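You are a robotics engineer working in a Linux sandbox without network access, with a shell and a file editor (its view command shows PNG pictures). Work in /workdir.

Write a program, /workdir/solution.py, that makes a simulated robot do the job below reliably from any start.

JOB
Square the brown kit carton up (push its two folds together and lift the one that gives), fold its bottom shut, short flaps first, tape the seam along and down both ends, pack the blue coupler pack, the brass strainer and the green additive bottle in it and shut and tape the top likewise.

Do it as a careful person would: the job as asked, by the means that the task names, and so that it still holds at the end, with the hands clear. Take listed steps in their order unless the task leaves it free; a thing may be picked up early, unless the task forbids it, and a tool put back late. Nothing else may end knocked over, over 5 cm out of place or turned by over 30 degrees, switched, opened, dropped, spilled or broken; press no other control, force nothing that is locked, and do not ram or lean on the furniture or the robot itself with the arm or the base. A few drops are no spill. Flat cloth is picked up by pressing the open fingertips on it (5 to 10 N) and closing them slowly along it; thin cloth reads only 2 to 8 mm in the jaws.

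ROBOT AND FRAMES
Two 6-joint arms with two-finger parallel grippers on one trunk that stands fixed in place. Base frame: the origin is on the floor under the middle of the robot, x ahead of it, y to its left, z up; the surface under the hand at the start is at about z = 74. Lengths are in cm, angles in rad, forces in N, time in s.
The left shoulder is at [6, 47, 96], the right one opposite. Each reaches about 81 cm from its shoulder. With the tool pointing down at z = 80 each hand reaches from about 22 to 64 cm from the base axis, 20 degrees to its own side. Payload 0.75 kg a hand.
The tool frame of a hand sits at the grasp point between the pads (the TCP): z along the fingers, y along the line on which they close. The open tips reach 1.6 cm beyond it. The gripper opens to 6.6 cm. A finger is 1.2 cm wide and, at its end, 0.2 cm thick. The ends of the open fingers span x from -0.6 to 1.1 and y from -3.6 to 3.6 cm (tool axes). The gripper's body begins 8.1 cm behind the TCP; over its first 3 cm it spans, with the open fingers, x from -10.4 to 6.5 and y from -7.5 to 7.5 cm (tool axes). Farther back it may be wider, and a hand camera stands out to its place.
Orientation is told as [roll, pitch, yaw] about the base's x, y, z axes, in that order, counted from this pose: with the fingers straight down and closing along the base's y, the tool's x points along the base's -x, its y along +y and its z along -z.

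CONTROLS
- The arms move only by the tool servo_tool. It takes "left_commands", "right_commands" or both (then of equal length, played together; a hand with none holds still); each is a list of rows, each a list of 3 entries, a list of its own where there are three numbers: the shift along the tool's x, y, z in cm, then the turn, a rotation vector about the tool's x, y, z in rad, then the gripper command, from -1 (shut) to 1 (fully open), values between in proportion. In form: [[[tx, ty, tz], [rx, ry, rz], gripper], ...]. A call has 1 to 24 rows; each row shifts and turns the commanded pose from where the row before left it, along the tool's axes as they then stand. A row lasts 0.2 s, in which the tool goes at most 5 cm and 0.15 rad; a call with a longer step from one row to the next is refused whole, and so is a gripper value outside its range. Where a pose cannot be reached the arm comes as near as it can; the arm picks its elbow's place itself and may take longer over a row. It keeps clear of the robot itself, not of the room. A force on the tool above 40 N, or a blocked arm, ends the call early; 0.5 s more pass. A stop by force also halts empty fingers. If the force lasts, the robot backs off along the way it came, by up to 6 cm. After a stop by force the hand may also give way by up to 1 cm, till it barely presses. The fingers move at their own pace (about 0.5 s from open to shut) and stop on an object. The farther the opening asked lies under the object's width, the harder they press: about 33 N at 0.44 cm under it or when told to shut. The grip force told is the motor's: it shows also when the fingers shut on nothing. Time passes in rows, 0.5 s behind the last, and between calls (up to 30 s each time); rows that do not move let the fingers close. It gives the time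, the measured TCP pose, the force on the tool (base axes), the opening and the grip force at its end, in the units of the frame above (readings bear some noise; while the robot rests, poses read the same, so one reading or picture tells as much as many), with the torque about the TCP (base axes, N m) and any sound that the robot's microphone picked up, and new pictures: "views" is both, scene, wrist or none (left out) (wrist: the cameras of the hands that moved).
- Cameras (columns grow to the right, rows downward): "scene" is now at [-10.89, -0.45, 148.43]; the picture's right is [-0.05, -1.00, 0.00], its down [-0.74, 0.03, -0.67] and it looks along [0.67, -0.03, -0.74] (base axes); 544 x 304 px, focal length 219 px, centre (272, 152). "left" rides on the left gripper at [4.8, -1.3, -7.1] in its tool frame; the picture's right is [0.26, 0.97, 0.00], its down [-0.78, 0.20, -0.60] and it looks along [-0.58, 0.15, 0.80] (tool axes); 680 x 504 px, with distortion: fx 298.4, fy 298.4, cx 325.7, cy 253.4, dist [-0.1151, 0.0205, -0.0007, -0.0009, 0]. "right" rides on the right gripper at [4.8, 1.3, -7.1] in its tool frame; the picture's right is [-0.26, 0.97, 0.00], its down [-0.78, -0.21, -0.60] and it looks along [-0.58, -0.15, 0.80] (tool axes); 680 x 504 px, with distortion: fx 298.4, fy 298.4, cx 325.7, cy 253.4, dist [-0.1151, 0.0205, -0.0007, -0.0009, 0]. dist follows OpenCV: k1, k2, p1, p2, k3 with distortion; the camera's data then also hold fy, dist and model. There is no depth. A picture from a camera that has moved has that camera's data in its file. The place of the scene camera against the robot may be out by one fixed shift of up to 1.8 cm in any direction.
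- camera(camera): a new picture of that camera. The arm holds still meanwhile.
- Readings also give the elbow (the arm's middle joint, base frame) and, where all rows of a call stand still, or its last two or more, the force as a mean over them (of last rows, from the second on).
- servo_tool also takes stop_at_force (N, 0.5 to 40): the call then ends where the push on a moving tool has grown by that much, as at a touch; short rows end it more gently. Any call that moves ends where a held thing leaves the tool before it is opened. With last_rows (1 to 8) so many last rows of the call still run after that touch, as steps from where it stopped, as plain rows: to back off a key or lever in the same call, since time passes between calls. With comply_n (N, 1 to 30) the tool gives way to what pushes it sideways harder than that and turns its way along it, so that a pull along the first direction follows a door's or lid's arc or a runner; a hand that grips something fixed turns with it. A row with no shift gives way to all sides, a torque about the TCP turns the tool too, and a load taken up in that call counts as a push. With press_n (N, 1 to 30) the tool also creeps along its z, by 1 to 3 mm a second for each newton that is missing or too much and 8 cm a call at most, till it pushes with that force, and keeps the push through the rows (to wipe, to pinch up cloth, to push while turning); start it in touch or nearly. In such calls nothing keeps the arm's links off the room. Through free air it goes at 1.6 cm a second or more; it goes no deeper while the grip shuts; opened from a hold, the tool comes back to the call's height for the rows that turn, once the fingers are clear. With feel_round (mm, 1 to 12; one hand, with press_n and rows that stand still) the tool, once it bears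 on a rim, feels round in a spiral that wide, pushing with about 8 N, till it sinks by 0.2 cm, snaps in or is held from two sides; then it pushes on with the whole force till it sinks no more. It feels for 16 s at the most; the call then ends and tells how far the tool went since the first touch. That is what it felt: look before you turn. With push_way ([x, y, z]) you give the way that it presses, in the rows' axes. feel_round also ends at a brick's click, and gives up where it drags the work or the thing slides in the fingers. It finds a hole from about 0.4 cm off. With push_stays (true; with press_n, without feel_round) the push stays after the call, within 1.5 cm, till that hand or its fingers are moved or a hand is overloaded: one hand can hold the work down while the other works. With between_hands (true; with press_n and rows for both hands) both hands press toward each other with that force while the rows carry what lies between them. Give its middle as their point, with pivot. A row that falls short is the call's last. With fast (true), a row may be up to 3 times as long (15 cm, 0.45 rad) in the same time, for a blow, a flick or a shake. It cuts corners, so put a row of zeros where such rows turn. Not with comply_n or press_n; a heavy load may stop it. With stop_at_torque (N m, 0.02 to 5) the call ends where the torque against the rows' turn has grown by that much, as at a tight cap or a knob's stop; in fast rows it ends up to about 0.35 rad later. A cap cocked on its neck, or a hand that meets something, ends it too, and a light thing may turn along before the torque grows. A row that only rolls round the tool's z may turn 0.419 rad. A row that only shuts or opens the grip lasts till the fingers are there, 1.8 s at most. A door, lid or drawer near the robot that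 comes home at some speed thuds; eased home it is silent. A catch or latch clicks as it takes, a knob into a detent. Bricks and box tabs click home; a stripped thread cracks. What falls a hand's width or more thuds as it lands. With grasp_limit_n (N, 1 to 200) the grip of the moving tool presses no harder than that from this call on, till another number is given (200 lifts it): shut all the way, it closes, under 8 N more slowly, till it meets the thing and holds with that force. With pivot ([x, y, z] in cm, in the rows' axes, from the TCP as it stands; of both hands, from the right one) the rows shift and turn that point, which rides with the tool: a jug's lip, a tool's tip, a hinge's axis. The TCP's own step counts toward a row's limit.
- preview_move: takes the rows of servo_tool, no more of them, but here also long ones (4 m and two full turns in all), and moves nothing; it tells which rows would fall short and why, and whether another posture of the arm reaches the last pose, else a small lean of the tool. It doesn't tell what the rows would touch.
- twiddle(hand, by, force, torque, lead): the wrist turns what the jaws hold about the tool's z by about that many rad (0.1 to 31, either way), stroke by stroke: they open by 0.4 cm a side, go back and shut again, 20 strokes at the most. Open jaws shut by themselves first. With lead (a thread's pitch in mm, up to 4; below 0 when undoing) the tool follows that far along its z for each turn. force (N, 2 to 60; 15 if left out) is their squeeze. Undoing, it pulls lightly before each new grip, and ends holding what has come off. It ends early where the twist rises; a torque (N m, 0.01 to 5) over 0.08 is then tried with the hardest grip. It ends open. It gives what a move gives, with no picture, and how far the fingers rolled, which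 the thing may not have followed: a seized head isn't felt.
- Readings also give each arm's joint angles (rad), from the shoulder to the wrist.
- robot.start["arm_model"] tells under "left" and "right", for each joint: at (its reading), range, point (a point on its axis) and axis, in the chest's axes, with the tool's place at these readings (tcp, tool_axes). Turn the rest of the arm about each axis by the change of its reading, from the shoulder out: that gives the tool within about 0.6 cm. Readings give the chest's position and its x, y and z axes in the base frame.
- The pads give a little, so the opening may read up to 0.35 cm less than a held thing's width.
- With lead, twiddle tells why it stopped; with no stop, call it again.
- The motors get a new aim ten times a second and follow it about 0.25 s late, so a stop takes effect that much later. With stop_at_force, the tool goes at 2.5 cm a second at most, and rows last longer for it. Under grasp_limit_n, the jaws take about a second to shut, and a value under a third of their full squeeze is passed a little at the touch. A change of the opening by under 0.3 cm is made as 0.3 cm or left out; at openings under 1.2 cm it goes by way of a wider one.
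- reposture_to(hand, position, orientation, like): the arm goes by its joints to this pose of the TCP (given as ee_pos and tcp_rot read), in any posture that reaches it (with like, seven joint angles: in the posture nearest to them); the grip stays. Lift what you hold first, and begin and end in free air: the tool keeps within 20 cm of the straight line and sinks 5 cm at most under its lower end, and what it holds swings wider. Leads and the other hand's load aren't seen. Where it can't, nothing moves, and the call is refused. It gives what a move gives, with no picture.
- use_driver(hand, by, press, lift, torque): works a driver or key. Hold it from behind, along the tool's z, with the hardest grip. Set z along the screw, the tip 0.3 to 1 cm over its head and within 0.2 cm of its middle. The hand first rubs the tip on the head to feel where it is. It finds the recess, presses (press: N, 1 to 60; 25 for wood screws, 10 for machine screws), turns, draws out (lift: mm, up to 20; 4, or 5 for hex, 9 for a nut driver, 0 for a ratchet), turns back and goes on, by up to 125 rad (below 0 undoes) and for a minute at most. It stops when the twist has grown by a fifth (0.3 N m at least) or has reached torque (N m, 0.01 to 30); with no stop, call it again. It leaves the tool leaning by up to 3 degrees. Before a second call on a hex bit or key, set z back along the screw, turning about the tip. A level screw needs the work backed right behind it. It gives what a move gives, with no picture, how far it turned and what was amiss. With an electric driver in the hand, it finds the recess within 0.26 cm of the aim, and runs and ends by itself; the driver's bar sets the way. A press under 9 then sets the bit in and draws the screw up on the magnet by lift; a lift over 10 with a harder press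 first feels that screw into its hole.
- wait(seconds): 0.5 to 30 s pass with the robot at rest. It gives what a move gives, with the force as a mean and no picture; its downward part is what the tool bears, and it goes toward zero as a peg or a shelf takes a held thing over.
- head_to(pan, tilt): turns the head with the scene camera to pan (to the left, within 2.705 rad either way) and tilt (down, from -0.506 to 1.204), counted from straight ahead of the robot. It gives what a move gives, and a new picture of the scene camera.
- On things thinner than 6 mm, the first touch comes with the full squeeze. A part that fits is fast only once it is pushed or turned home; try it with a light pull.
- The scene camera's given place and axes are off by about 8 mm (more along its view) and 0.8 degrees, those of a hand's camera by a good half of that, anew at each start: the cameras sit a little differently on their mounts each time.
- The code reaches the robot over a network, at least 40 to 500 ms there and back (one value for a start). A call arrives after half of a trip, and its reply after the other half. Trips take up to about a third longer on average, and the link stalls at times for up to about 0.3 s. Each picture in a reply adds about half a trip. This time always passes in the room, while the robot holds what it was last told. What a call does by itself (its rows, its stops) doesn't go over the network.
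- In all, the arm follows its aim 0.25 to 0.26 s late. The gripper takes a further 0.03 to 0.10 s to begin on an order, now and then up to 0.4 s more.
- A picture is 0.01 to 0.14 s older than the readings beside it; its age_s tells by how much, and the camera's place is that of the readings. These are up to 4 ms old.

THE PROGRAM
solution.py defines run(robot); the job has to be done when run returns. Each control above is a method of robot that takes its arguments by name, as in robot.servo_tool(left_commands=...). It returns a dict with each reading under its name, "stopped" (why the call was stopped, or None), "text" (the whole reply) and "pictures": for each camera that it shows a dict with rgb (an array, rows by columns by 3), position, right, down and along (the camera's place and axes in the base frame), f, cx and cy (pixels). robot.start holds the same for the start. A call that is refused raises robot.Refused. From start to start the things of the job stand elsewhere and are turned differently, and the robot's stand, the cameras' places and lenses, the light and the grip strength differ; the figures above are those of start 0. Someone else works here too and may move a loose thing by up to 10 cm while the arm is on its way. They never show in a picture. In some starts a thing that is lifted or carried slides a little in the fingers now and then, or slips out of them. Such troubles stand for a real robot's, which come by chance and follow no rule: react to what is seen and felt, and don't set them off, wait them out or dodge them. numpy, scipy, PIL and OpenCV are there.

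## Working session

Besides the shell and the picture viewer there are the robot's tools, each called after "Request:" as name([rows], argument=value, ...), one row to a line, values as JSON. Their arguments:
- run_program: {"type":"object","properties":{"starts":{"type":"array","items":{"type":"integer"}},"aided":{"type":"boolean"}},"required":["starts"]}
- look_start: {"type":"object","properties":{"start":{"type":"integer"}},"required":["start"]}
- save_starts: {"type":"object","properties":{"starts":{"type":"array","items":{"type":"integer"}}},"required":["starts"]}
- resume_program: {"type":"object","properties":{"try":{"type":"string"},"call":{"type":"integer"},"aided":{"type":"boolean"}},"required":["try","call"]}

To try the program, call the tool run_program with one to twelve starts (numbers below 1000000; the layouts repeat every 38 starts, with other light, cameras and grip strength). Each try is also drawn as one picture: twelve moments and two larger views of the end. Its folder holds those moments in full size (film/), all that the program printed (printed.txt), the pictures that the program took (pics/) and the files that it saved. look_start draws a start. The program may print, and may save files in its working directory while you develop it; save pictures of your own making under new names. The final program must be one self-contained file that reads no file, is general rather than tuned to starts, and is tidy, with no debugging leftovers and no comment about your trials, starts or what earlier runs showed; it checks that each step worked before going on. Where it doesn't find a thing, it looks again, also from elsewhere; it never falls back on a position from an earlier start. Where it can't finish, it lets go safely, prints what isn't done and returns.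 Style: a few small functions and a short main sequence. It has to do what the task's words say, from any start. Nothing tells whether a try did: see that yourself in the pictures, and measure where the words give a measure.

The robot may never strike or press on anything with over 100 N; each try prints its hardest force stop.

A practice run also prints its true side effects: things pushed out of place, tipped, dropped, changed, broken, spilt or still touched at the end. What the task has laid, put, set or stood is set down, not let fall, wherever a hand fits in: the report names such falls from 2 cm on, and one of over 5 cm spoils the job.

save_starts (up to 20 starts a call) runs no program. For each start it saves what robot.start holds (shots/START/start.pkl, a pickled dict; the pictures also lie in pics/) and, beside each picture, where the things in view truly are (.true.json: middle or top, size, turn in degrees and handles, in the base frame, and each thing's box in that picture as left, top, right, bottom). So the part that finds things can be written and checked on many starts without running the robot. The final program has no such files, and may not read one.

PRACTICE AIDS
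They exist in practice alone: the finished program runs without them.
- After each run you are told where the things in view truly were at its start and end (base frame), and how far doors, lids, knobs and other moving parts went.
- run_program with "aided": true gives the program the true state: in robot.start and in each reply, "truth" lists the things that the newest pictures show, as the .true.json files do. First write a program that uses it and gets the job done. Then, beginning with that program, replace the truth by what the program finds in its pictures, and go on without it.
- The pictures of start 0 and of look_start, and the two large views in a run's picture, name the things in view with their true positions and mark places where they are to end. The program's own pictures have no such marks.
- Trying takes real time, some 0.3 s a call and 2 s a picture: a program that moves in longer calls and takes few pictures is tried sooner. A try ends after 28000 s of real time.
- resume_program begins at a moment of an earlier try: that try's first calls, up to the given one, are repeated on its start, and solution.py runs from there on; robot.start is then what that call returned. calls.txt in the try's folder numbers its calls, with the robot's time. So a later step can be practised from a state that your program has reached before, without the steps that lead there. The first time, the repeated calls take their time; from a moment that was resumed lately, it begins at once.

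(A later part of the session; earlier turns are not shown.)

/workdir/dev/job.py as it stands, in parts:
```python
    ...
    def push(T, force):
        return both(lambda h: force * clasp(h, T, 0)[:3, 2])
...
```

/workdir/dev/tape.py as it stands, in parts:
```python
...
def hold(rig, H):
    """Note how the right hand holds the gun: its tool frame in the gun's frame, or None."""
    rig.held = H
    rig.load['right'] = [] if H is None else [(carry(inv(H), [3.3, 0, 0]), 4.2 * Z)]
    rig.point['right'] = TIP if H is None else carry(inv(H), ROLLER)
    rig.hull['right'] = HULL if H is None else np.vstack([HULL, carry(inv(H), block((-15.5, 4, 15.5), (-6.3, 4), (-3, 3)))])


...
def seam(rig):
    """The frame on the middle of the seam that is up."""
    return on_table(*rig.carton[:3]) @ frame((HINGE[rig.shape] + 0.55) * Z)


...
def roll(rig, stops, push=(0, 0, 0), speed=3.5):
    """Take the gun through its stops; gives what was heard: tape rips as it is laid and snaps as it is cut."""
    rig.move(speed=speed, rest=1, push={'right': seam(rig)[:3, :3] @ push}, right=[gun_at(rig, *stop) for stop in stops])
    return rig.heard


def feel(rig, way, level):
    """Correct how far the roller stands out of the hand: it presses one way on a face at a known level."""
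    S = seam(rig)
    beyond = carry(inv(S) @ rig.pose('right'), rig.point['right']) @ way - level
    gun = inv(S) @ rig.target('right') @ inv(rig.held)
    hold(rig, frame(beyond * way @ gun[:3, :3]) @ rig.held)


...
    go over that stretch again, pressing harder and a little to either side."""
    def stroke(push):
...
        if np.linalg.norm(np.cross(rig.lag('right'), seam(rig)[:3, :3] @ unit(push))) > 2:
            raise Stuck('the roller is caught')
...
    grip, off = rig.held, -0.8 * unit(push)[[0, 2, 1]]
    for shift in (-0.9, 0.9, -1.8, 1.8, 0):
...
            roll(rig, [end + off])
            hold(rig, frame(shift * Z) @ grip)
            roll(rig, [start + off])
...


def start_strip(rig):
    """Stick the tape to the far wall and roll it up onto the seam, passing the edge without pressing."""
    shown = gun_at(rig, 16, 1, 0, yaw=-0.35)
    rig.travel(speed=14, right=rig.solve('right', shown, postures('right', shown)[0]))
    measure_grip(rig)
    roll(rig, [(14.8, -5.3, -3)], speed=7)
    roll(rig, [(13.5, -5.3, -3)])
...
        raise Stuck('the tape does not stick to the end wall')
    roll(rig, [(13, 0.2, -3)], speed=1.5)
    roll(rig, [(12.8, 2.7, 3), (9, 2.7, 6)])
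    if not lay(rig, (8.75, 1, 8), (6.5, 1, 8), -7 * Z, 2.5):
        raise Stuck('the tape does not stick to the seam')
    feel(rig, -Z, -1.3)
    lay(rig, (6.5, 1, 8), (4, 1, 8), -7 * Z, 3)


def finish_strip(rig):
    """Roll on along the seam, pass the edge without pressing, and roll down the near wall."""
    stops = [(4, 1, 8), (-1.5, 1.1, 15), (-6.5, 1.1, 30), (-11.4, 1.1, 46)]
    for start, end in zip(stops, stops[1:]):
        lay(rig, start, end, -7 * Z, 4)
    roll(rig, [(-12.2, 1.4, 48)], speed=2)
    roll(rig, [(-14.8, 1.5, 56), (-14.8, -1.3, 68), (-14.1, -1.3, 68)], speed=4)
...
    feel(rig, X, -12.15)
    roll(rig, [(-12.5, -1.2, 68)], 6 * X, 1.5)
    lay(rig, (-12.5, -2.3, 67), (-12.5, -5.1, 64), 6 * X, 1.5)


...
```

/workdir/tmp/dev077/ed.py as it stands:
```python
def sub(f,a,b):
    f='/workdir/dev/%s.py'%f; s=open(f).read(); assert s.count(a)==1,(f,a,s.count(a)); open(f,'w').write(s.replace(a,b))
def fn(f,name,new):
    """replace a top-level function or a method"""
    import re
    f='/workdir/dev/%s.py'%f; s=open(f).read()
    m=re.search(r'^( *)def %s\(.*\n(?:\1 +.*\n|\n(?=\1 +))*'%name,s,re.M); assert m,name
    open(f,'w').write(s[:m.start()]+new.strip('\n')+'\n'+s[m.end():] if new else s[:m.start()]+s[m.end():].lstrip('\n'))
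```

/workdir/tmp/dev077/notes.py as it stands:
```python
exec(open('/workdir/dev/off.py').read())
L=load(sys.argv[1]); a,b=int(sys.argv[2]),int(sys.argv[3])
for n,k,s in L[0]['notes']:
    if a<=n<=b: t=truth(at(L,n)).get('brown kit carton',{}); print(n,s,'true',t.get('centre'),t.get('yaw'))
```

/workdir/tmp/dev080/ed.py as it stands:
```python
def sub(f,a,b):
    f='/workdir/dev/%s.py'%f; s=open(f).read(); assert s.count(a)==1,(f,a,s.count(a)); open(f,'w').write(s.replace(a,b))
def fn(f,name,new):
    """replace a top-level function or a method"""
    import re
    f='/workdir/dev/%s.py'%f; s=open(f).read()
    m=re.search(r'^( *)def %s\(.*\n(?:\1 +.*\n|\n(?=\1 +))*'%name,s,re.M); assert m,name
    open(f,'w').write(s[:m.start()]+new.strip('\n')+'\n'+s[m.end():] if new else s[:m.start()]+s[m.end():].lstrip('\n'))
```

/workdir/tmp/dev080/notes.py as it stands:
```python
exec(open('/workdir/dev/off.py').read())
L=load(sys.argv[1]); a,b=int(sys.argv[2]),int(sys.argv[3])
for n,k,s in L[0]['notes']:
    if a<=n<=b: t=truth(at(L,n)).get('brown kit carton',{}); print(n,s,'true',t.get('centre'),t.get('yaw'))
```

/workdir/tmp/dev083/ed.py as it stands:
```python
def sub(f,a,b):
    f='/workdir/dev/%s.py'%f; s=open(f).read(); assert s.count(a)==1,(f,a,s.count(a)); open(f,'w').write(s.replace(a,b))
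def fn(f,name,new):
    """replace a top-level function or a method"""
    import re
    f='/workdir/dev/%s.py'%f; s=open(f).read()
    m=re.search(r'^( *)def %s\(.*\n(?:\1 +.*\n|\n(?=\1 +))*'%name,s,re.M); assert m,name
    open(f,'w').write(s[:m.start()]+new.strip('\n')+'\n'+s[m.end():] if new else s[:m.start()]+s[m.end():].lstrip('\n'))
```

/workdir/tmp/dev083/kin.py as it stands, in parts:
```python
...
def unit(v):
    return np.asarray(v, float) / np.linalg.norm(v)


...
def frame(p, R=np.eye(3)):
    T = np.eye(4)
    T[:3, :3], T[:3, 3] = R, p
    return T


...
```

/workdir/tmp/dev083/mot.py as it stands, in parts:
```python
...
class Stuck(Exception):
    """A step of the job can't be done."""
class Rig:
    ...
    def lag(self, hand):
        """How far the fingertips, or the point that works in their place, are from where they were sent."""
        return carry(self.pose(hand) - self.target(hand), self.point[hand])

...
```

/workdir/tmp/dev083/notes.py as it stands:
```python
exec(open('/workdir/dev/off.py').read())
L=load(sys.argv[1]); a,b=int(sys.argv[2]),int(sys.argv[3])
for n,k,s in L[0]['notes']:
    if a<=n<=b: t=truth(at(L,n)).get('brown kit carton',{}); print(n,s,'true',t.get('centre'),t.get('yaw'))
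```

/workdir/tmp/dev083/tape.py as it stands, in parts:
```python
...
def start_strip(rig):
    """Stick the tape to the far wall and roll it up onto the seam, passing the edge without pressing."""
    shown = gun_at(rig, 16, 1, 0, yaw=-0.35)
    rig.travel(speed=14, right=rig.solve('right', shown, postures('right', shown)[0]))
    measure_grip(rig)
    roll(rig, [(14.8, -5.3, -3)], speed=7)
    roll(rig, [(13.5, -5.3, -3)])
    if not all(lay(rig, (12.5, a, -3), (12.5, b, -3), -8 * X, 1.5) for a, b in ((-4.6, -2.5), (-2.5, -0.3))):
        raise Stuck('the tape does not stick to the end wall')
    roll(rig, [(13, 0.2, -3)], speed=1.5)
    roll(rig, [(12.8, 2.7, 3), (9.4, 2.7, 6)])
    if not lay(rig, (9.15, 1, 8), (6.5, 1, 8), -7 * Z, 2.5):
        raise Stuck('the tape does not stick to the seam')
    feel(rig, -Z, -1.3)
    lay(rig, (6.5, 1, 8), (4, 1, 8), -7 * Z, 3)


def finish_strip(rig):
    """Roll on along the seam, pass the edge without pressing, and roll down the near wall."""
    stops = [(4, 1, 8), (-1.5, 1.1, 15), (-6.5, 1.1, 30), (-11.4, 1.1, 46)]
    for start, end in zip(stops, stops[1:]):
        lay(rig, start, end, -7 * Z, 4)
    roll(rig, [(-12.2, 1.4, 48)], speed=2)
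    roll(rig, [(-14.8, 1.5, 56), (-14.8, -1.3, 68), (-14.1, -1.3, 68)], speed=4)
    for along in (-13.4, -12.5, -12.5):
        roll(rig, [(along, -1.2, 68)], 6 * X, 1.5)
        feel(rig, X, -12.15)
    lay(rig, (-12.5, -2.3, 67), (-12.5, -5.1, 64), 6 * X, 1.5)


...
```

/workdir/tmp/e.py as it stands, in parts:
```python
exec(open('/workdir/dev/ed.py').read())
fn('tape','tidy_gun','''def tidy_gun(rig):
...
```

```bash
cd /workdir && python - <<'E'
exec(open('dev/ed.py').read())
fn('tape','lay','''def lay(rig, start, end, push, speed, rips=1):
    """Roll from one stop to the next under a push. Till the tape has been heard to rip off so many times,
    go over that stretch again, pressing harder and a little to either side."""
    def stroke(push):
        heard = roll(rig, [start], push, speed) + roll(rig, [end], push, speed)
        if np.linalg.norm(np.cross(rig.lag('right'), seam(rig)[:3, :3] @ unit(push))) > 2:
            raise Stuck('the roller is caught')
        return heard.count('rip')
    rips -= stroke(push)
    grip, off = rig.held, -0.8 * unit(push)[[0, 2, 1]]
    for shift in (-0.9, 0.9, -1.8, 1.8, 0):
        if rips > 0:
            roll(rig, [end + off])
            hold(rig, frame(shift * Z) @ grip)
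            roll(rig, [start + off])
            rips -= stroke(1.25 * push)
    return rips <= 0
''')
sub('tape',"""    if not all(lay(rig, (12.5, a, -3), (12.5, b, -3), -8 * X, 1.5) for a, b in ((-4.6, -2.5), (-2.5, -0.3))):
""","""    if not lay(rig, (12.5, -4.6, -3), (12.5, -0.3, -3), -8 * X, 1.5, rips=2):
""")
sub('tape',"(9.4, 2.7, 6)","(9, 2.7, 6)")
sub('tape',"(9.15, 1, 8), (6.5, 1, 8)","(8.75, 1, 8), (6.5, 1, 8)")
sub('tape',"""    for along in (-13.4, -12.5, -12.5):
        roll(rig, [(along, -1.2, 68)], 6 * X, 1.5)
        feel(rig, X, -12.15)
""","""    roll(rig, [(-13.4, -1.2, 68)], 6 * X, 1.5)
    feel(rig, X, -12.15)
    roll(rig, [(-12.5, -1.2, 68)], 6 * X, 1.5)
""")
E
python dev/notes.py 83.212 520 537 | cut -c1-200; ./mk -r 83.212 354 main
```

```text
523 upright 0.95 [34.35 -3.45] [-27.  90.  86.  91.  88.] true [31.0, -10.6, 79.7] 153.0
524 [  nan   nan   nan   nan   nan   nan   nan   nan   nan   nan   nan  0.     nan   nan -0.25] true [31.0, -10.6, 79.7] 153.0
526 0.25 true [31.0, -10.6, 79.7] 153.0
resume runs/083_start212 354
[8@355] [end@364]
band 0.0 0.0
dry done
```

```bash
cd /workdir && ./mk main && cp -r dev tmp/dev084
```

```text
(no output)
```

Request:
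run_program(starts=[206,212,220,218,221,231,232,233,234,235], aided=true)

```text
start 206: the program ran to its end; ended at 935 s after 393 calls; force stops 0; side effects: none; picture: runs/084_start206/film.png
truly, at the start (base frame, cm): brown kit carton middle [50.2, -11.0, 74.2], turned -88.0 degrees; blue coupler pack middle [35.2, 5.9, 75.7], turned -16.0 degrees; brown kit carton inside top [45.3, -11.2, 81.8], turned -88.0 degrees; brass strainer middle [51.6, 32.6, 75.2], turned -65.0 degrees; green additive bottle middle [57.0, 24.3, 77.9], turned -177.0 degrees; brown kit carton front bottom flap middle [40.8, -11.3, 74.2], turned to 0.0 degrees (shut 90.0, open 0.0); brown kit carton left bottom flap middle [41.1, -7.8, 74.8], turned to 0.0 degrees (shut 90.0, open 0.0); brown kit carton back bottom flap middle [41.4, -26.3, 75.1], turned to 0.0 degrees (shut 90.0, open 0.0); brown kit carton left wall middle [50.1, -7.5, 74.8], turned to 2.0 degrees (shut 90.0, open 0.0); brown kit carton back wall middle [50.7, -26.0, 75.1], turned to 178.0 degrees (shut 90.0, open 0.0); brown kit carton front top flap middle [59.6, -10.7, 74.2], turned to 0.0 degrees (shut 90.0, open 0.0); brown kit carton left top flap middle [59.1, -7.2, 74.8], turned to 0.0 degrees (shut 90.0, open 0.0); brown kit carton back top flap middle [60.1, -25.6, 75.1], turned to 0.0 degrees (shut 90.0, open 0.0); red tape gun middle [46.4, -43.8, 76.9], turned 5.0 degrees
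truly, at the end (base frame, cm): brown kit carton middle [34.5, -12.2, 79.7], turned 152.0 degrees; blue coupler pack middle [41.6, -8.3, 76.4], turned -117.0 degrees; brown kit carton inside top [38.1, -5.4, 74.8], turned 152.0 degrees; brass strainer middle [33.5, -6.1, 75.8], turned -31.0 degrees; green additive bottle middle [38.0, -1.6, 78.2], turned -119.0 degrees; red tape gun middle [47.6, -43.8, 76.9], turned 6.0 degrees; brown kit carton front top flap middle [36.3, -8.9, 85.3], turned to 90.4 degrees (shut 90.0, open 0.0); brown kit carton left top flap middle [44.3, -8.9, 84.5], turned to 97.0 degrees (shut 90.0, open 0.0); brown kit carton left wall middle [47.7, -10.5, 79.7], turned to 87.4 degrees (shut 90.0, open 0.0)
truly, parts that move: brown kit carton front bottom flap turns from 90 (shut) to 0 (open) degrees: 0 at the start, 0 to 90.5 on the way, 90 at the end; brown kit carton left bottom flap turns from 90 (shut) to 0 (open) degrees: 0 at the start, 0 to 164.7 on the way, 89.7 at the end; brown kit carton back bottom flap turns from 90 (shut) to 0 (open) degrees: 0 at the start, 0 to 90.5 on the way, 90 at the end; brown kit carton left wall turns from 90 (shut) to 0 (open) degrees: 2 at the start, 2 to 135 on the way, 87.4 at the end; brown kit carton back wall turns from 90 (shut) to 0 (open) degrees: 178 at the start, 45 to 178 on the way, 92.6 at the end; brown kit carton front top flap turns from 90 (shut) to 0 (open) degrees: 0 at the start, -99.9 to 90.5 on the way, 90.4 at the end; brown kit carton left top flap turns from 90 (shut) to 0 (open) degrees: 0 at the start, 0 to 164.4 on the way, 97 at the end; brown kit carton back top flap turns from 90 (shut) to 0 (open) degrees: 0 at the start, -95.5 to 90.4 on the way, 90.4 at the end
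[1@11] [2@69] [3@104] [4@121] [5@208] [6@226] [7@235] [8@304] [end@393]
band 0.25 0.25 0.25 0.25

start 212: the program ran to its end; ended at 1038 s after 490 calls; force stops 0; side effects: none; picture: runs/084_start212/film.png
truly, at the start (base frame, cm): brown kit carton middle [33.0, -0.5, 74.2], turned -83.0 degrees; blue coupler pack middle [57.0, 26.9, 75.7], turned -142.0 degrees; brown kit carton inside top [28.0, -1.0, 81.8], turned -83.0 degrees; brass strainer middle [35.5, 17.8, 75.2], turned 127.0 degrees; green additive bottle middle [49.9, 9.3, 77.9], turned 59.0 degrees; brown kit carton back wall middle [34.7, -15.3, 75.1], turned to 178.0 degrees (shut 90.0, open 0.0); brown kit carton back bottom flap middle [25.4, -16.4, 75.1], turned to 0.0 degrees (shut 90.0, open 0.0); brown kit carton back top flap middle [44.0, -14.3, 75.1], turned to 0.0 degrees (shut 90.0, open 0.0); brown kit carton left wall middle [32.6, 3.0, 74.8], turned to 2.0 degrees (shut 90.0, open 0.0); brown kit carton front bottom flap middle [23.6, -1.5, 74.2], turned to 0.0 degrees (shut 90.0, open 0.0); brown kit carton front top flap middle [42.3, 0.6, 74.2], turned to 0.0 degrees (shut 90.0, open 0.0); brown kit carton left bottom flap middle [23.6, 2.0, 74.8], turned to 0.0 degrees (shut 90.0, open 0.0); brown kit carton left top flap middle [41.5, 4.1, 74.8], turned to 0.0 degrees (shut 90.0, open 0.0); red tape gun middle [41.4, -43.8, 76.9], turned 5.0 degrees
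truly, at the end (base frame, cm): brown kit carton middle [34.0, -12.5, 79.7], turned 152.0 degrees; blue coupler pack middle [40.7, -9.0, 76.4], turned -118.0 degrees; brown kit carton inside top [37.6, -5.7, 74.8], turned 152.0 degrees; brass strainer middle [32.1, -6.8, 75.8], turned 154.0 degrees; green additive bottle middle [37.3, -2.6, 78.2], turned 69.0 degrees; red tape gun middle [41.3, -43.6, 76.9], turned 6.0 degrees; brown kit carton front top flap middle [35.8, -9.2, 85.3], turned to 90.2 degrees (shut 90.0, open 0.0); brown kit carton left top flap middle [43.7, -9.2, 84.8], turned to 91.6 degrees (shut 90.0, open 0.0); brown kit carton left wall middle [47.2, -10.8, 79.7], turned to 87.4 degrees (shut 90.0, open 0.0)
truly, parts that move: brown kit carton back wall turns from 90 (shut) to 0 (open) degrees: 178 at the start, 45 to 178 on the way, 92.6 at the end; brown kit carton back bottom flap turns from 90 (shut) to 0 (open) degrees: 0 at the start, 0 to 90.4 on the way, 90 at the end; brown kit carton back top flap turns from 90 (shut) to 0 (open) degrees: 0 at the start, -91.9 to 90.5 on the way, 90.4 at the end; brown kit carton left wall turns from 90 (shut) to 0 (open) degrees: 2 at the start, 2 to 135 on the way, 87.4 at the end; brown kit carton front bottom flap turns from 90 (shut) to 0 (open) degrees: 0 at the start, 0 to 90.4 on the way, 90 at the end; brown kit carton front top flap turns from 90 (shut) to 0 (open) degrees: 0 at the start, -99.4 to 90.4 on the way, 90.2 at the end; brown kit carton left bottom flap turns from 90 (shut) to 0 (open) degrees: 0 at the start, 0 to 158.7 on the way, 89.7 at the end; brown kit carton left top flap turns from 90 (shut) to 0 (open) degrees: 0 at the start, 0 to 160.4 on the way, 91.6 at the end
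[1@11] [2@64] [3@100] [4@117] [5@207] [6@225] [7@234] [8@302] Trouble: the tape was not cut.
  at 397 ['shut:1585', 'tape:1545']
  MSG 410 right hand out of reach, approached as far as the arm can row 5 (row 5: the arm would meet the robot's body; short by 0.9 cm and 0.0 rad)
[end@490]
band 0.25 0.25 [ 0.    0.    0.    0.    0.    0.    0.    0.    0.    0.    0.   -0.25  0.25  0.25   nan] 0.5 0.25 0.5

start 220: the program ran to its end; ended at 819 s after 389 calls; force stops 0; side effects: none; picture: runs/084_start220/film.png
truly, at the start (base frame, cm): brown kit carton middle [41.1, -4.3, 74.2], turned -90.0 degrees; blue coupler pack middle [62.0, 28.2, 75.7], turned 45.0 degrees; brown kit carton inside top [36.2, -4.2, 81.8], turned -90.0 degrees; brass strainer middle [39.3, 30.5, 75.2], turned 1.0 degrees; green additive bottle middle [45.5, 23.3, 77.9], turned -98.0 degrees; brown kit carton front bottom flap middle [31.8, -4.2, 74.2], turned to 0.0 degrees (shut 90.0, open 0.0); brown kit carton left bottom flap middle [32.2, -0.7, 74.8], turned to 0.0 degrees (shut 90.0, open 0.0); brown kit carton left wall middle [41.2, -0.8, 74.8], turned to 2.0 degrees (shut 90.0, open 0.0); brown kit carton back bottom flap middle [31.7, -19.2, 75.1], turned to 0.0 degrees (shut 90.0, open 0.0); brown kit carton back wall middle [41.1, -19.3, 75.1], turned to 178.0 degrees (shut 90.0, open 0.0); brown kit carton left top flap middle [50.1, -0.8, 74.8], turned to 0.0 degrees (shut 90.0, open 0.0); brown kit carton front top flap middle [50.5, -4.3, 74.2], turned to 0.0 degrees (shut 90.0, open 0.0); brown kit carton back top flap middle [50.4, -19.3, 75.1], turned to 0.0 degrees (shut 90.0, open 0.0); red tape gun middle [41.4, -38.8, 76.9], turned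 5.0 degrees
truly, at the end (base frame, cm): brown kit carton middle [35.2, -11.9, 79.7], turned 153.0 degrees; blue coupler pack middle [42.0, -8.1, 76.4], turned 63.0 degrees; brown kit carton inside top [38.7, -5.0, 74.8], turned 153.0 degrees; brass strainer middle [33.9, -6.4, 75.8], turned -24.0 degrees; green additive bottle middle [37.9, -1.0, 78.5], turned 152.0 degrees; red tape gun middle [42.6, -38.6, 76.9], turned 4.0 degrees; brown kit carton front top flap middle [36.9, -8.5, 85.3], turned to 90.6 degrees (shut 90.0, open 0.0); brown kit carton left top flap middle [45.0, -8.4, 84.0], turned to 104.3 degrees (shut 90.0, open 0.0); brown kit carton left wall middle [48.4, -9.9, 79.7], turned to 87.4 degrees (shut 90.0, open 0.0)
truly, parts that move: brown kit carton front bottom flap turns from 90 (shut) to 0 (open) degrees: 0 at the start, 0 to 90.5 on the way, 90 at the end; brown kit carton left bottom flap turns from 90 (shut) to 0 (open) degrees: 0 at the start, 0 to 164.2 on the way, 89.7 at the end; brown kit carton left wall turns from 90 (shut) to 0 (open) degrees: 2 at the start, 2 to 135 on the way, 87.4 at the end; brown kit carton back bottom flap turns from 90 (shut) to 0 (open) degrees: 0 at the start, 0 to 90.5 on the way, 90 at the end; brown kit carton back wall turns from 90 (shut) to 0 (open) degrees: 178 at the start, 45 to 178 on the way, 92.6 at the end; brown kit carton left top flap turns from 90 (shut) to 0 (open) degrees: 0 at the start, 0 to 172 on the way, 104.3 at the end; brown kit carton front top flap turns from 90 (shut) to 0 (open) degrees: 0 at the start, -100.7 to 90.7 on the way, 90.6 at the end; brown kit carton back top flap turns from 90 (shut) to 0 (open) degrees: 0 at the start, -94.1 to 90.6 on the way, 90.5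 at the end
[1@11] [2@61] [3@97] [4@114] [5@209] [6@227] [7@236] [8@301] [end@389]
band 0.0 0.25 0.25 0.0

start 218: the program ran to its end; ended at 825 s after 399 calls; force stops 0; side effects: none; picture: runs/084_start218/film.png
truly, at the start (base frame, cm): brown kit carton middle [44.3, -13.8, 74.2], turned -99.0 degrees; blue coupler pack middle [53.0, 8.0, 75.7], turned -37.0 degrees; brown kit carton inside top [39.5, -13.0, 81.8], turned -99.0 degrees; brass strainer middle [35.1, 13.4, 75.2], turned 141.0 degrees; green additive bottle middle [52.5, 21.6, 77.9], turned 173.0 degrees; brown kit carton back bottom flap middle [32.7, -27.1, 75.1], turned to 0.0 degrees (shut 90.0, open 0.0); brown kit carton front bottom flap middle [35.1, -12.3, 74.2], turned to 0.0 degrees (shut 90.0, open 0.0); brown kit carton back wall middle [41.9, -28.6, 75.1], turned to 178.0 degrees (shut 90.0, open 0.0); brown kit carton left bottom flap middle [36.0, -8.9, 74.8], turned to 0.0 degrees (shut 90.0, open 0.0); brown kit carton left wall middle [44.9, -10.4, 74.8], turned to 2.0 degrees (shut 90.0, open 0.0); brown kit carton back top flap middle [51.2, -30.1, 75.1], turned to 0.0 degrees (shut 90.0, open 0.0); brown kit carton front top flap middle [53.6, -15.4, 74.2], turned to 0.0 degrees (shut 90.0, open 0.0); brown kit carton left top flap middle [53.8, -11.8, 74.8], turned to 0.0 degrees (shut 90.0, open 0.0); red tape gun middle [46.4, -53.8, 76.9], turned 5.0 degrees
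truly, at the end (base frame, cm): brown kit carton middle [34.3, -13.0, 79.7], turned 152.0 degrees; blue coupler pack middle [41.6, -8.6, 76.4], turned -118.0 degrees; brown kit carton inside top [37.9, -6.2, 74.8], turned 152.0 degrees; brass strainer middle [33.1, -7.0, 75.8], turned 155.0 degrees; green additive bottle middle [37.7, -2.7, 78.2], turned -116.0 degrees; red tape gun middle [47.0, -54.4, 76.9], turned 7.0 degrees; brown kit carton front top flap middle [36.1, -9.6, 85.3], turned to 90.3 degrees (shut 90.0, open 0.0); brown kit carton left top flap middle [44.0, -9.7, 84.6], turned to 94.5 degrees (shut 90.0, open 0.0); brown kit carton left wall middle [47.5, -11.3, 79.7], turned to 87.4 degrees (shut 90.0, open 0.0)
truly, parts that move: brown kit carton back bottom flap turns from 90 (shut) to 0 (open) degrees: 0 at the start, 0 to 90.5 on the way, 90 at the end; brown kit carton front bottom flap turns from 90 (shut) to 0 (open) degrees: 0 at the start, 0 to 90.4 on the way, 90 at the end; brown kit carton back wall turns from 90 (shut) to 0 (open) degrees: 178 at the start, 45 to 178 on the way, 92.6 at the end; brown kit carton left bottom flap turns from 90 (shut) to 0 (open) degrees: 0 at the start, 0 to 162.9 on the way, 89.7 at the end; brown kit carton left wall turns from 90 (shut) to 0 (open) degrees: 2 at the start, 2 to 135 on the way, 87.4 at the end; brown kit carton back top flap turns from 90 (shut) to 0 (open) degrees: 0 at the start, -95.7 to 90.4 on the way, 90.4 at the end; brown kit carton front top flap turns from 90 (shut) to 0 (open) degrees: 0 at the start, -97.5 to 90.4 on the way, 90.3 at the end; brown kit carton left top flap turns from 90 (shut) to 0 (open) degrees: 0 at the start, 0 to 163.4 on the way, 94.5 at the end
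[1@11] [2@65] [3@100] [4@117] [5@210] [6@228] [7@237] [8@305] [end@399]
band 0.25 0.5 0.25 0.25

start 221: the program ran to its end; ended at 858 s after 374 calls; force stops 0; side effects: none; picture: runs/084_start221/film.png
truly, at the start (base frame, cm): brown kit carton middle [40.5, -12.2, 74.2], turned -71.0 degrees; blue coupler pack middle [53.9, 29.1, 75.7], turned -105.0 degrees; brown kit carton inside top [35.8, -13.8, 81.8], turned -71.0 degrees; brass strainer middle [37.2, 19.0, 75.2], turned 99.0 degrees; green additive bottle middle [37.0, 10.0, 77.9], turned 174.0 degrees; brown kit carton left bottom flap middle [30.8, -11.8, 74.8], turned to 0.0 degrees (shut 90.0, open 0.0); brown kit carton front bottom flap middle [31.6, -15.3, 74.2], turned to 0.0 degrees (shut 90.0, open 0.0); brown kit carton left wall middle [39.3, -8.9, 74.8], turned to 2.0 degrees (shut 90.0, open 0.0); brown kit carton left top flap middle [47.9, -6.0, 74.8], turned to 0.0 degrees (shut 90.0, open 0.0); brown kit carton back bottom flap middle [36.5, -29.5, 75.1], turned to 0.0 degrees (shut 90.0, open 0.0); brown kit carton front top flap middle [49.4, -9.2, 74.2], turned to 0.0 degrees (shut 90.0, open 0.0); brown kit carton back wall middle [45.3, -26.4, 75.1], turned to 178.0 degrees (shut 90.0, open 0.0); brown kit carton back top flap middle [54.2, -23.4, 75.1], turned to 0.0 degrees (shut 90.0, open 0.0)
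truly, at the end (base frame, cm): brown kit carton middle [34.4, -12.7, 79.7], turned 153.0 degrees; blue coupler pack middle [41.5, -9.0, 76.4], turned -117.0 degrees; brown kit carton inside top [38.0, -5.9, 74.8], turned 153.0 degrees; brass strainer middle [33.4, -7.3, 75.8], turned 156.0 degrees; green additive bottle middle [37.9, -2.8, 78.2], turned -114.0 degrees; red tape gun middle [42.2, -49.0, 76.9], turned 7.0 degrees; brown kit carton front top flap middle [36.2, -9.3, 85.3], turned to 90.2 degrees (shut 90.0, open 0.0); brown kit carton left top flap middle [44.2, -9.3, 84.6], turned to 94.8 degrees (shut 90.0, open 0.0); brown kit carton left wall middle [47.6, -10.8, 79.7], turned to 87.4 degrees (shut 90.0, open 0.0)
truly, parts that move: brown kit carton left bottom flap turns from 90 (shut) to 0 (open) degrees: 0 at the start, 0 to 160.8 on the way, 89.7 at the end; brown kit carton front bottom flap turns from 90 (shut) to 0 (open) degrees: 0 at the start, 0 to 90.5 on the way, 90 at the end; brown kit carton left wall turns from 90 (shut) to 0 (open) degrees: 2 at the start, 2 to 135 on the way, 87.4 at the end; brown kit carton left top flap turns from 90 (shut) to 0 (open) degrees: 0 at the start, 0 to 162.9 on the way, 94.8 at the end; brown kit carton back bottom flap turns from 90 (shut) to 0 (open) degrees: 0 at the start, 0 to 90.5 on the way, 90 at the end; brown kit carton front top flap turns from 90 (shut) to 0 (open) degrees: 0 at the start, -98.4 to 90.4 on the way, 90.2 at the end; brown kit carton back wall turns from 90 (shut) to 0 (open) degrees: 178 at the start, 45 to 178 on the way, 92.6 at the end; brown kit carton back top flap turns from 90 (shut) to 0 (open) degrees: 0 at the start, -95.6 to 90.4 on the way, 90.3 at the end
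[1@11] [2@61] [3@96] [4@113] [5@194] [6@212] [7@221] [8@290] [end@374]
band 0.25 0.25 0.0 0.0

start 231: the program ran to its end; ended at 992 s after 422 calls; force stops 1, the hardest at 54 N; side effects: none; picture: runs/084_start231/film.png
truly, at the start (base frame, cm): brown kit carton middle [46.1, -12.1, 74.2], turned -84.0 degrees; blue coupler pack middle [63.1, 7.6, 75.7], turned 50.0 degrees; brown kit carton inside top [41.1, -12.6, 81.8], turned -84.0 degrees; brass strainer middle [46.7, 13.8, 75.2], turned -69.0 degrees; green additive bottle middle [30.9, 22.1, 77.9], turned 95.0 degrees; brown kit carton left bottom flap middle [36.8, -9.5, 74.8], turned to 0.0 degrees (shut 90.0, open 0.0); brown kit carton left wall middle [45.7, -8.6, 74.8], turned to 2.0 degrees (shut 90.0, open 0.0); brown kit carton front bottom flap middle [36.7, -13.0, 74.2], turned to 0.0 degrees (shut 90.0, open 0.0); brown kit carton left top flap middle [54.7, -7.7, 74.8], turned to 0.0 degrees (shut 90.0, open 0.0); brown kit carton back bottom flap middle [38.3, -28.0, 75.1], turned to 0.0 degrees (shut 90.0, open 0.0); brown kit carton front top flap middle [55.4, -11.1, 74.2], turned to 0.0 degrees (shut 90.0, open 0.0); brown kit carton back wall middle [47.6, -27.0, 75.1], turned to 178.0 degrees (shut 90.0, open 0.0)
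truly, at the end (base frame, cm): brown kit carton middle [33.9, -11.9, 79.7], turned 152.0 degrees; blue coupler pack middle [41.0, -8.0, 76.4], turned 63.0 degrees; brown kit carton inside top [37.5, -5.1, 74.8], turned 152.0 degrees; brass strainer middle [32.9, -5.8, 75.8], turned -26.0 degrees; green additive bottle middle [37.6, -1.0, 78.3], turned -119.0 degrees; red tape gun middle [47.2, -54.4, 76.9], turned 8.0 degrees; brown kit carton front top flap middle [35.7, -8.5, 85.3], turned to 90.5 degrees (shut 90.0, open 0.0); brown kit carton left top flap middle [43.7, -8.6, 84.4], turned to 97.9 degrees (shut 90.0, open 0.0); brown kit carton left wall middle [47.1, -10.2, 79.7], turned to 87.5 degrees (shut 90.0, open 0.0)
truly, parts that move: brown kit carton left bottom flap turns from 90 (shut) to 0 (open) degrees: 0 at the start, 0 to 166.6 on the way, 89.7 at the end; brown kit carton left wall turns from 90 (shut) to 0 (open) degrees: 2 at the start, 2 to 135 on the way, 87.5 at the end; brown kit carton front bottom flap turns from 90 (shut) to 0 (open) degrees: 0 at the start, 0 to 90.5 on the way, 90 at the end; brown kit carton left top flap turns from 90 (shut) to 0 (open) degrees: 0 at the start, 0 to 166.1 on the way, 97.9 at the end; brown kit carton back bottom flap turns from 90 (shut) to 0 (open) degrees: 0 at the start, 0 to 90.5 on the way, 90 at the end; brown kit carton front top flap turns from 90 (shut) to 0 (open) degrees: 0 at the start, -101.1 to 90.5 on the way, 90.5 at the end; brown kit carton back wall turns from 90 (shut) to 0 (open) degrees: 178 at the start, 45 to 178 on the way, 92.5 at the end; brown kit carton back top flap turns from 90 (shut) to 0 (open) degrees: 0 at the start, -97.1 to 90.5 on the way, 90.4 at the end
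[1@11] [2@69] [3@101] [4@118] [5@209] [6@227] [7@236]   STOP 300 row 4 (left hand): the force on the tool passed its limit at 54 N (the readings are from after the stop)
Trouble: an arm was stopped on its way.
  at 302 ['pack:1329', 'transfer:972', 'lower:945']
  STOP 305 row 2 (left hand): the force on the tool changed by as much as was asked
[8@338] [end@422]
band 0.25 0.0 0.0 0.25

start 232: the program ran to its end; ended at 902 s after 384 calls; force stops 0; side effects: none; picture: runs/084_start232/film.png
truly, at the start (base frame, cm): brown kit carton middle [43.5, -0.7, 74.2], turned -81.0 degrees; blue coupler pack middle [39.6, 25.5, 75.7], turned -65.0 degrees; brown kit carton inside top [38.6, -1.5, 81.8], turned -81.0 degrees; brass strainer middle [52.9, 34.2, 75.2], turned 45.0 degrees; green additive bottle middle [52.1, 19.0, 77.9], turned 180.0 degrees; brown kit carton left bottom flap middle [34.0, 1.4, 74.8], turned to 0.0 degrees (shut 90.0, open 0.0); brown kit carton front bottom flap middle [34.2, -2.2, 74.2], turned to 0.0 degrees (shut 90.0, open 0.0); brown kit carton back bottom flap middle [36.6, -17.0, 75.1], turned to 0.0 degrees (shut 90.0, open 0.0); brown kit carton left wall middle [42.9, 2.8, 74.8], turned to 2.0 degrees (shut 90.0, open 0.0); brown kit carton back wall middle [45.8, -15.5, 75.1], turned to 178.0 degrees (shut 90.0, open 0.0); brown kit carton left top flap middle [51.8, 4.2, 74.8], turned to 0.0 degrees (shut 90.0, open 0.0); brown kit carton front top flap middle [52.7, 0.8, 74.2], turned to 0.0 degrees (shut 90.0, open 0.0); brown kit carton back top flap middle [55.1, -14.0, 75.1], turned to 0.0 degrees (shut 90.0, open 0.0)
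truly, at the end (base frame, cm): brown kit carton middle [34.9, -13.4, 79.7], turned 152.0 degrees; blue coupler pack middle [42.3, -9.8, 76.4], turned -118.0 degrees; brown kit carton inside top [38.5, -6.6, 74.8], turned 152.0 degrees; brass strainer middle [33.5, -7.2, 75.8], turned -28.0 degrees; green additive bottle middle [38.2, -3.2, 78.2], turned -117.0 degrees; red tape gun middle [51.2, -43.6, 76.9], turned 7.0 degrees; brown kit carton front top flap middle [36.7, -10.0, 85.3], turned to 90.6 degrees (shut 90.0, open 0.0); brown kit carton left top flap middle [44.7, -10.1, 84.1], turned to 102.9 degrees (shut 90.0, open 0.0); brown kit carton left wall middle [48.1, -11.7, 79.7], turned to 87.4 degrees (shut 90.0, open 0.0)
truly, parts that move: brown kit carton left bottom flap turns from 90 (shut) to 0 (open) degrees: 0 at the start, 0 to 165.8 on the way, 89.7 at the end; brown kit carton front bottom flap turns from 90 (shut) to 0 (open) degrees: 0 at the start, 0 to 90.5 on the way, 90 at the end; brown kit carton back bottom flap turns from 90 (shut) to 0 (open) degrees: 0 at the start, 0 to 90.5 on the way, 90 at the end; brown kit carton left wall turns from 90 (shut) to 0 (open) degrees: 2 at the start, 2 to 135 on the way, 87.4 at the end; brown kit carton back wall turns from 90 (shut) to 0 (open) degrees: 178 at the start, 45 to 178 on the way, 92.6 at the end; brown kit carton left top flap turns from 90 (shut) to 0 (open) degrees: 0 at the start, 0 to 170.2 on the way, 102.9 at the end; brown kit carton front top flap turns from 90 (shut) to 0 (open) degrees: 0 at the start, -102.4 to 90.7 on the way, 90.6 at the end; brown kit carton back top flap turns from 90 (shut) to 0 (open) degrees: 0 at the start, -95.2 to 90.5 on the way, 90.5 at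 the end
[1@11] [2@60] [3@95] [4@112] [5@203] [6@221] [7@230] [8@299] [end@384]
band 0.25 0.0 0.25 0.25

start 233: the program ran to its end; ended at 802 s after 387 calls; force stops 0; side effects: none; picture: runs/084_start233/film.png
truly, at the start (base frame, cm): brown kit carton middle [38.7, -14.3, 74.2], turned -88.0 degrees; blue coupler pack middle [65.0, 23.2, 75.7], turned 32.0 degrees; brown kit carton inside top [33.7, -14.5, 81.8], turned -88.0 degrees; brass strainer middle [44.3, 17.5, 75.2], turned 62.0 degrees; green additive bottle middle [41.4, 8.2, 77.9], turned -43.0 degrees; brown kit carton left bottom flap middle [29.6, -11.1, 74.8], turned to 0.0 degrees (shut 90.0, open 0.0); brown kit carton front bottom flap middle [29.3, -14.6, 74.2], turned to 0.0 degrees (shut 90.0, open 0.0); brown kit carton back bottom flap middle [29.9, -29.6, 75.1], turned to 0.0 degrees (shut 90.0, open 0.0); brown kit carton left wall middle [38.6, -10.8, 74.8], turned to 2.0 degrees (shut 90.0, open 0.0); brown kit carton back wall middle [39.3, -29.3, 75.1], turned to 178.0 degrees (shut 90.0, open 0.0); brown kit carton left top flap middle [47.6, -10.4, 74.8], turned to 0.0 degrees (shut 90.0, open 0.0); brown kit carton front top flap middle [48.1, -13.9, 74.2], turned to 0.0 degrees (shut 90.0, open 0.0); brown kit carton back top flap middle [48.6, -28.9, 75.1], turned to 0.0 degrees (shut 90.0, open 0.0)
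truly, at the end (base frame, cm): brown kit carton middle [34.6, -12.5, 79.7], turned 153.0 degrees; blue coupler pack middle [41.4, -8.8, 76.4], turned 63.0 degrees; brown kit carton inside top [38.1, -5.7, 74.8], turned 153.0 degrees; brass strainer middle [33.1, -6.8, 75.8], turned -25.0 degrees; green additive bottle middle [38.3, -1.6, 78.3], turned 64.0 degrees; red tape gun middle [47.1, -53.8, 76.9], turned 6.0 degrees; brown kit carton front top flap middle [36.3, -9.1, 85.3], turned to 90.5 degrees (shut 90.0, open 0.0); brown kit carton left top flap middle [44.4, -9.1, 84.1], turned to 101.7 degrees (shut 90.0, open 0.0); brown kit carton left wall middle [47.8, -10.7, 79.7], turned to 87.4 degrees (shut 90.0, open 0.0)
truly, parts that move: brown kit carton left bottom flap turns from 90 (shut) to 0 (open) degrees: 0 at the start, 0 to 163.7 on the way, 89.7 at the end; brown kit carton front bottom flap turns from 90 (shut) to 0 (open) degrees: 0 at the start, 0 to 90.5 on the way, 90 at the end; brown kit carton back bottom flap turns from 90 (shut) to 0 (open) degrees: 0 at the start, 0 to 90.5 on the way, 90 at the end; brown kit carton left wall turns from 90 (shut) to 0 (open) degrees: 2 at the start, 2 to 135 on the way, 87.4 at the end; brown kit carton back wall turns from 90 (shut) to 0 (open) degrees: 178 at the start, 45 to 178 on the way, 92.5 at the end; brown kit carton left top flap turns from 90 (shut) to 0 (open) degrees: 0 at the start, 0 to 171.7 on the way, 101.7 at the end; brown kit carton front top flap turns from 90 (shut) to 0 (open) degrees: 0 at the start, -100.9 to 90.6 on the way, 90.5 at the end; brown kit carton back top flap turns from 90 (shut) to 0 (open) degrees: 0 at the start, -94.8 to 90.6 on the way, 90.6 at the end
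[1@11] [2@72] [3@105] [4@122] [5@209] [6@227] [7@236] [8@303] [end@387]
band 0.25 0.25 0.25 0.25

start 234: the program ran to its end; ended at 807 s after 400 calls; force stops 0; side effects: none; picture: runs/084_start234/film.png
truly, at the start (base frame, cm): brown kit carton middle [38.2, -3.7, 74.2], turned -62.0 degrees; blue coupler pack middle [51.7, 23.6, 75.7], turned -122.0 degrees; brown kit carton inside top [33.8, -6.0, 81.8], turned -62.0 degrees; brass strainer middle [57.0, 2.0, 75.2], turned -99.0 degrees; green additive bottle middle [63.4, 12.5, 77.9], turned 47.0 degrees; brown kit carton front bottom flap middle [29.9, -8.1, 74.2], turned to 0.0 degrees (shut 90.0, open 0.0); brown kit carton left bottom flap middle [28.6, -4.8, 74.8], turned to 0.0 degrees (shut 90.0, open 0.0); brown kit carton back bottom flap middle [37.0, -21.3, 75.1], turned to 0.0 degrees (shut 90.0, open 0.0); brown kit carton left wall middle [36.5, -0.6, 74.8], turned to 2.0 degrees (shut 90.0, open 0.0); brown kit carton back wall middle [45.3, -16.9, 75.1], turned to 178.0 degrees (shut 90.0, open 0.0); brown kit carton left top flap middle [44.5, 3.7, 74.8], turned to 0.0 degrees (shut 90.0, open 0.0); brown kit carton front top flap middle [46.5, 0.8, 74.2], turned to 0.0 degrees (shut 90.0, open 0.0); brown kit carton back top flap middle [53.6, -12.4, 75.1], turned to 0.0 degrees (shut 90.0, open 0.0)
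truly, at the end (base frame, cm): brown kit carton middle [34.9, -12.1, 79.7], turned 154.0 degrees; blue coupler pack middle [42.1, -7.7, 76.4], turned -116.0 degrees; brown kit carton inside top [38.2, -5.2, 74.8], turned 154.0 degrees; brass strainer middle [33.0, -6.6, 75.8], turned 153.0 degrees; green additive bottle middle [37.7, -2.1, 78.3], turned 65.0 degrees; red tape gun middle [47.4, -53.7, 76.9], turned 6.0 degrees; brown kit carton front top flap middle [36.6, -8.7, 85.3], turned to 90.4 degrees (shut 90.0, open 0.0); brown kit carton left top flap middle [44.6, -8.4, 84.5], turned to 96.5 degrees (shut 90.0, open 0.0); brown kit carton left wall middle [48.1, -9.9, 79.7], turned to 87.7 degrees (shut 90.0, open 0.0)
truly, parts that move: brown kit carton front bottom flap turns from 90 (shut) to 0 (open) degrees: 0 at the start, 0 to 90.6 on the way, 90 at the end; brown kit carton left bottom flap turns from 90 (shut) to 0 (open) degrees: 0 at the start, 0 to 167.5 on the way, 89.7 at the end; brown kit carton back bottom flap turns from 90 (shut) to 0 (open) degrees: 0 at the start, 0 to 90.5 on the way, 90 at the end; brown kit carton left wall turns from 90 (shut) to 0 (open) degrees: 2 at the start, 2 to 135 on the way, 87.7 at the end; brown kit carton back wall turns from 90 (shut) to 0 (open) degrees: 178 at the start, 45 to 178 on the way, 92.3 at the end; brown kit carton left top flap turns from 90 (shut) to 0 (open) degrees: 0 at the start, 0 to 169.1 on the way, 96.5 at the end; brown kit carton front top flap turns from 90 (shut) to 0 (open) degrees: 0 at the start, -100.7 to 90.5 on the way, 90.4 at the end; brown kit carton back top flap turns from 90 (shut) to 0 (open) degrees: 0 at the start, -101.1 to 90.2 on the way, 90.1 at the end
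[1@11] Trouble: the blue coupler pack has been moved.
  at 16 ['make_room:1044']
[2@79] [3@114] [4@131] [5@215] [6@233] [7@242] [8@313] [end@400]
band 0.25 0.5 0.25 0.25

start 235: the program ran to its end; ended at 789 s after 381 calls; force stops 0; side effects: none; picture: runs/084_start235/film.png
truly, at the start (base frame, cm): brown kit carton middle [41.9, -26.9, 74.2], turned -103.0 degrees; blue coupler pack middle [43.7, 16.7, 75.7], turned 71.0 degrees; brown kit carton inside top [37.1, -25.8, 81.8], turned -103.0 degrees; brass strainer middle [44.4, 6.1, 75.2], turned 60.0 degrees; green additive bottle middle [51.5, -3.3, 77.9], turned -9.0 degrees; brown kit carton left bottom flap middle [33.9, -21.5, 74.8], turned to 0.0 degrees (shut 90.0, open 0.0); brown kit carton front bottom flap middle [32.8, -24.8, 74.2], turned to 0.0 degrees (shut 90.0, open 0.0); brown kit carton left wall middle [42.7, -23.5, 74.8], turned to 2.0 degrees (shut 90.0, open 0.0); brown kit carton back bottom flap middle [29.4, -39.4, 75.1], turned to 0.0 degrees (shut 90.0, open 0.0); brown kit carton back wall middle [38.6, -41.5, 75.1], turned to 178.0 degrees (shut 90.0, open 0.0); brown kit carton left top flap middle [51.5, -25.5, 74.8], turned to 0.0 degrees (shut 90.0, open 0.0); brown kit carton front top flap middle [51.1, -29.0, 74.2], turned to 0.0 degrees (shut 90.0, open 0.0); brown kit carton back top flap middle [47.7, -43.6, 75.1], turned to 0.0 degrees (shut 90.0, open 0.0); leaflet middle [72.9, -30.0, 87.3], turned -90.0 degrees
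truly, at the end (base frame, cm): brown kit carton middle [34.6, -12.1, 79.7], turned 152.0 degrees; blue coupler pack middle [41.6, -7.5, 76.4], turned 63.0 degrees; brown kit carton inside top [38.2, -5.3, 74.8], turned 152.0 degrees; brass strainer middle [33.1, -5.7, 75.8], turned -25.0 degrees; green additive bottle middle [37.7, -1.0, 78.3], turned 64.0 degrees; red tape gun middle [37.3, -64.2, 76.9], turned 7.0 degrees; brown kit carton front top flap middle [36.4, -8.7, 85.3], turned to 90.4 degrees (shut 90.0, open 0.0); brown kit carton left top flap middle [44.4, -8.7, 84.5], turned to 96.9 degrees (shut 90.0, open 0.0); leaflet middle [72.9, -30.0, 87.3], turned -90.0 degrees; brown kit carton left wall middle [47.8, -10.3, 79.7], turned to 87.5 degrees (shut 90.0, open 0.0)
truly, parts that move: brown kit carton left bottom flap turns from 90 (shut) to 0 (open) degrees: 0 at the start, 0 to 172 on the way, 89.7 at the end; brown kit carton front bottom flap turns from 90 (shut) to 0 (open) degrees: 0 at the start, 0 to 90.6 on the way, 90 at the end; brown kit carton left wall turns from 90 (shut) to 0 (open) degrees: 2 at the start, 2 to 135 on the way, 87.5 at the end; brown kit carton back bottom flap turns from 90 (shut) to 0 (open) degrees: 0 at the start, 0 to 90.4 on the way, 90 at the end; brown kit carton back wall turns from 90 (shut) to 0 (open) degrees: 178 at the start, 45 to 178 on the way, 92.5 at the end; brown kit carton left top flap turns from 90 (shut) to 0 (open) degrees: 0 at the start, 0 to 160.7 on the way, 96.9 at the end; brown kit carton front top flap turns from 90 (shut) to 0 (open) degrees: 0 at the start, -96.3 to 90.5 on the way, 90.4 at the end; brown kit carton back top flap turns from 90 (shut) to 0 (open) degrees: 0 at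 the start, -99.2 to 90.4 on the way, 90.4 at the end
[1@11] [2@64] [3@98] [4@115] [5@200] [6@218] [7@227] [8@296] [end@381]
band 0.25 0.25 0.25 0.25
```

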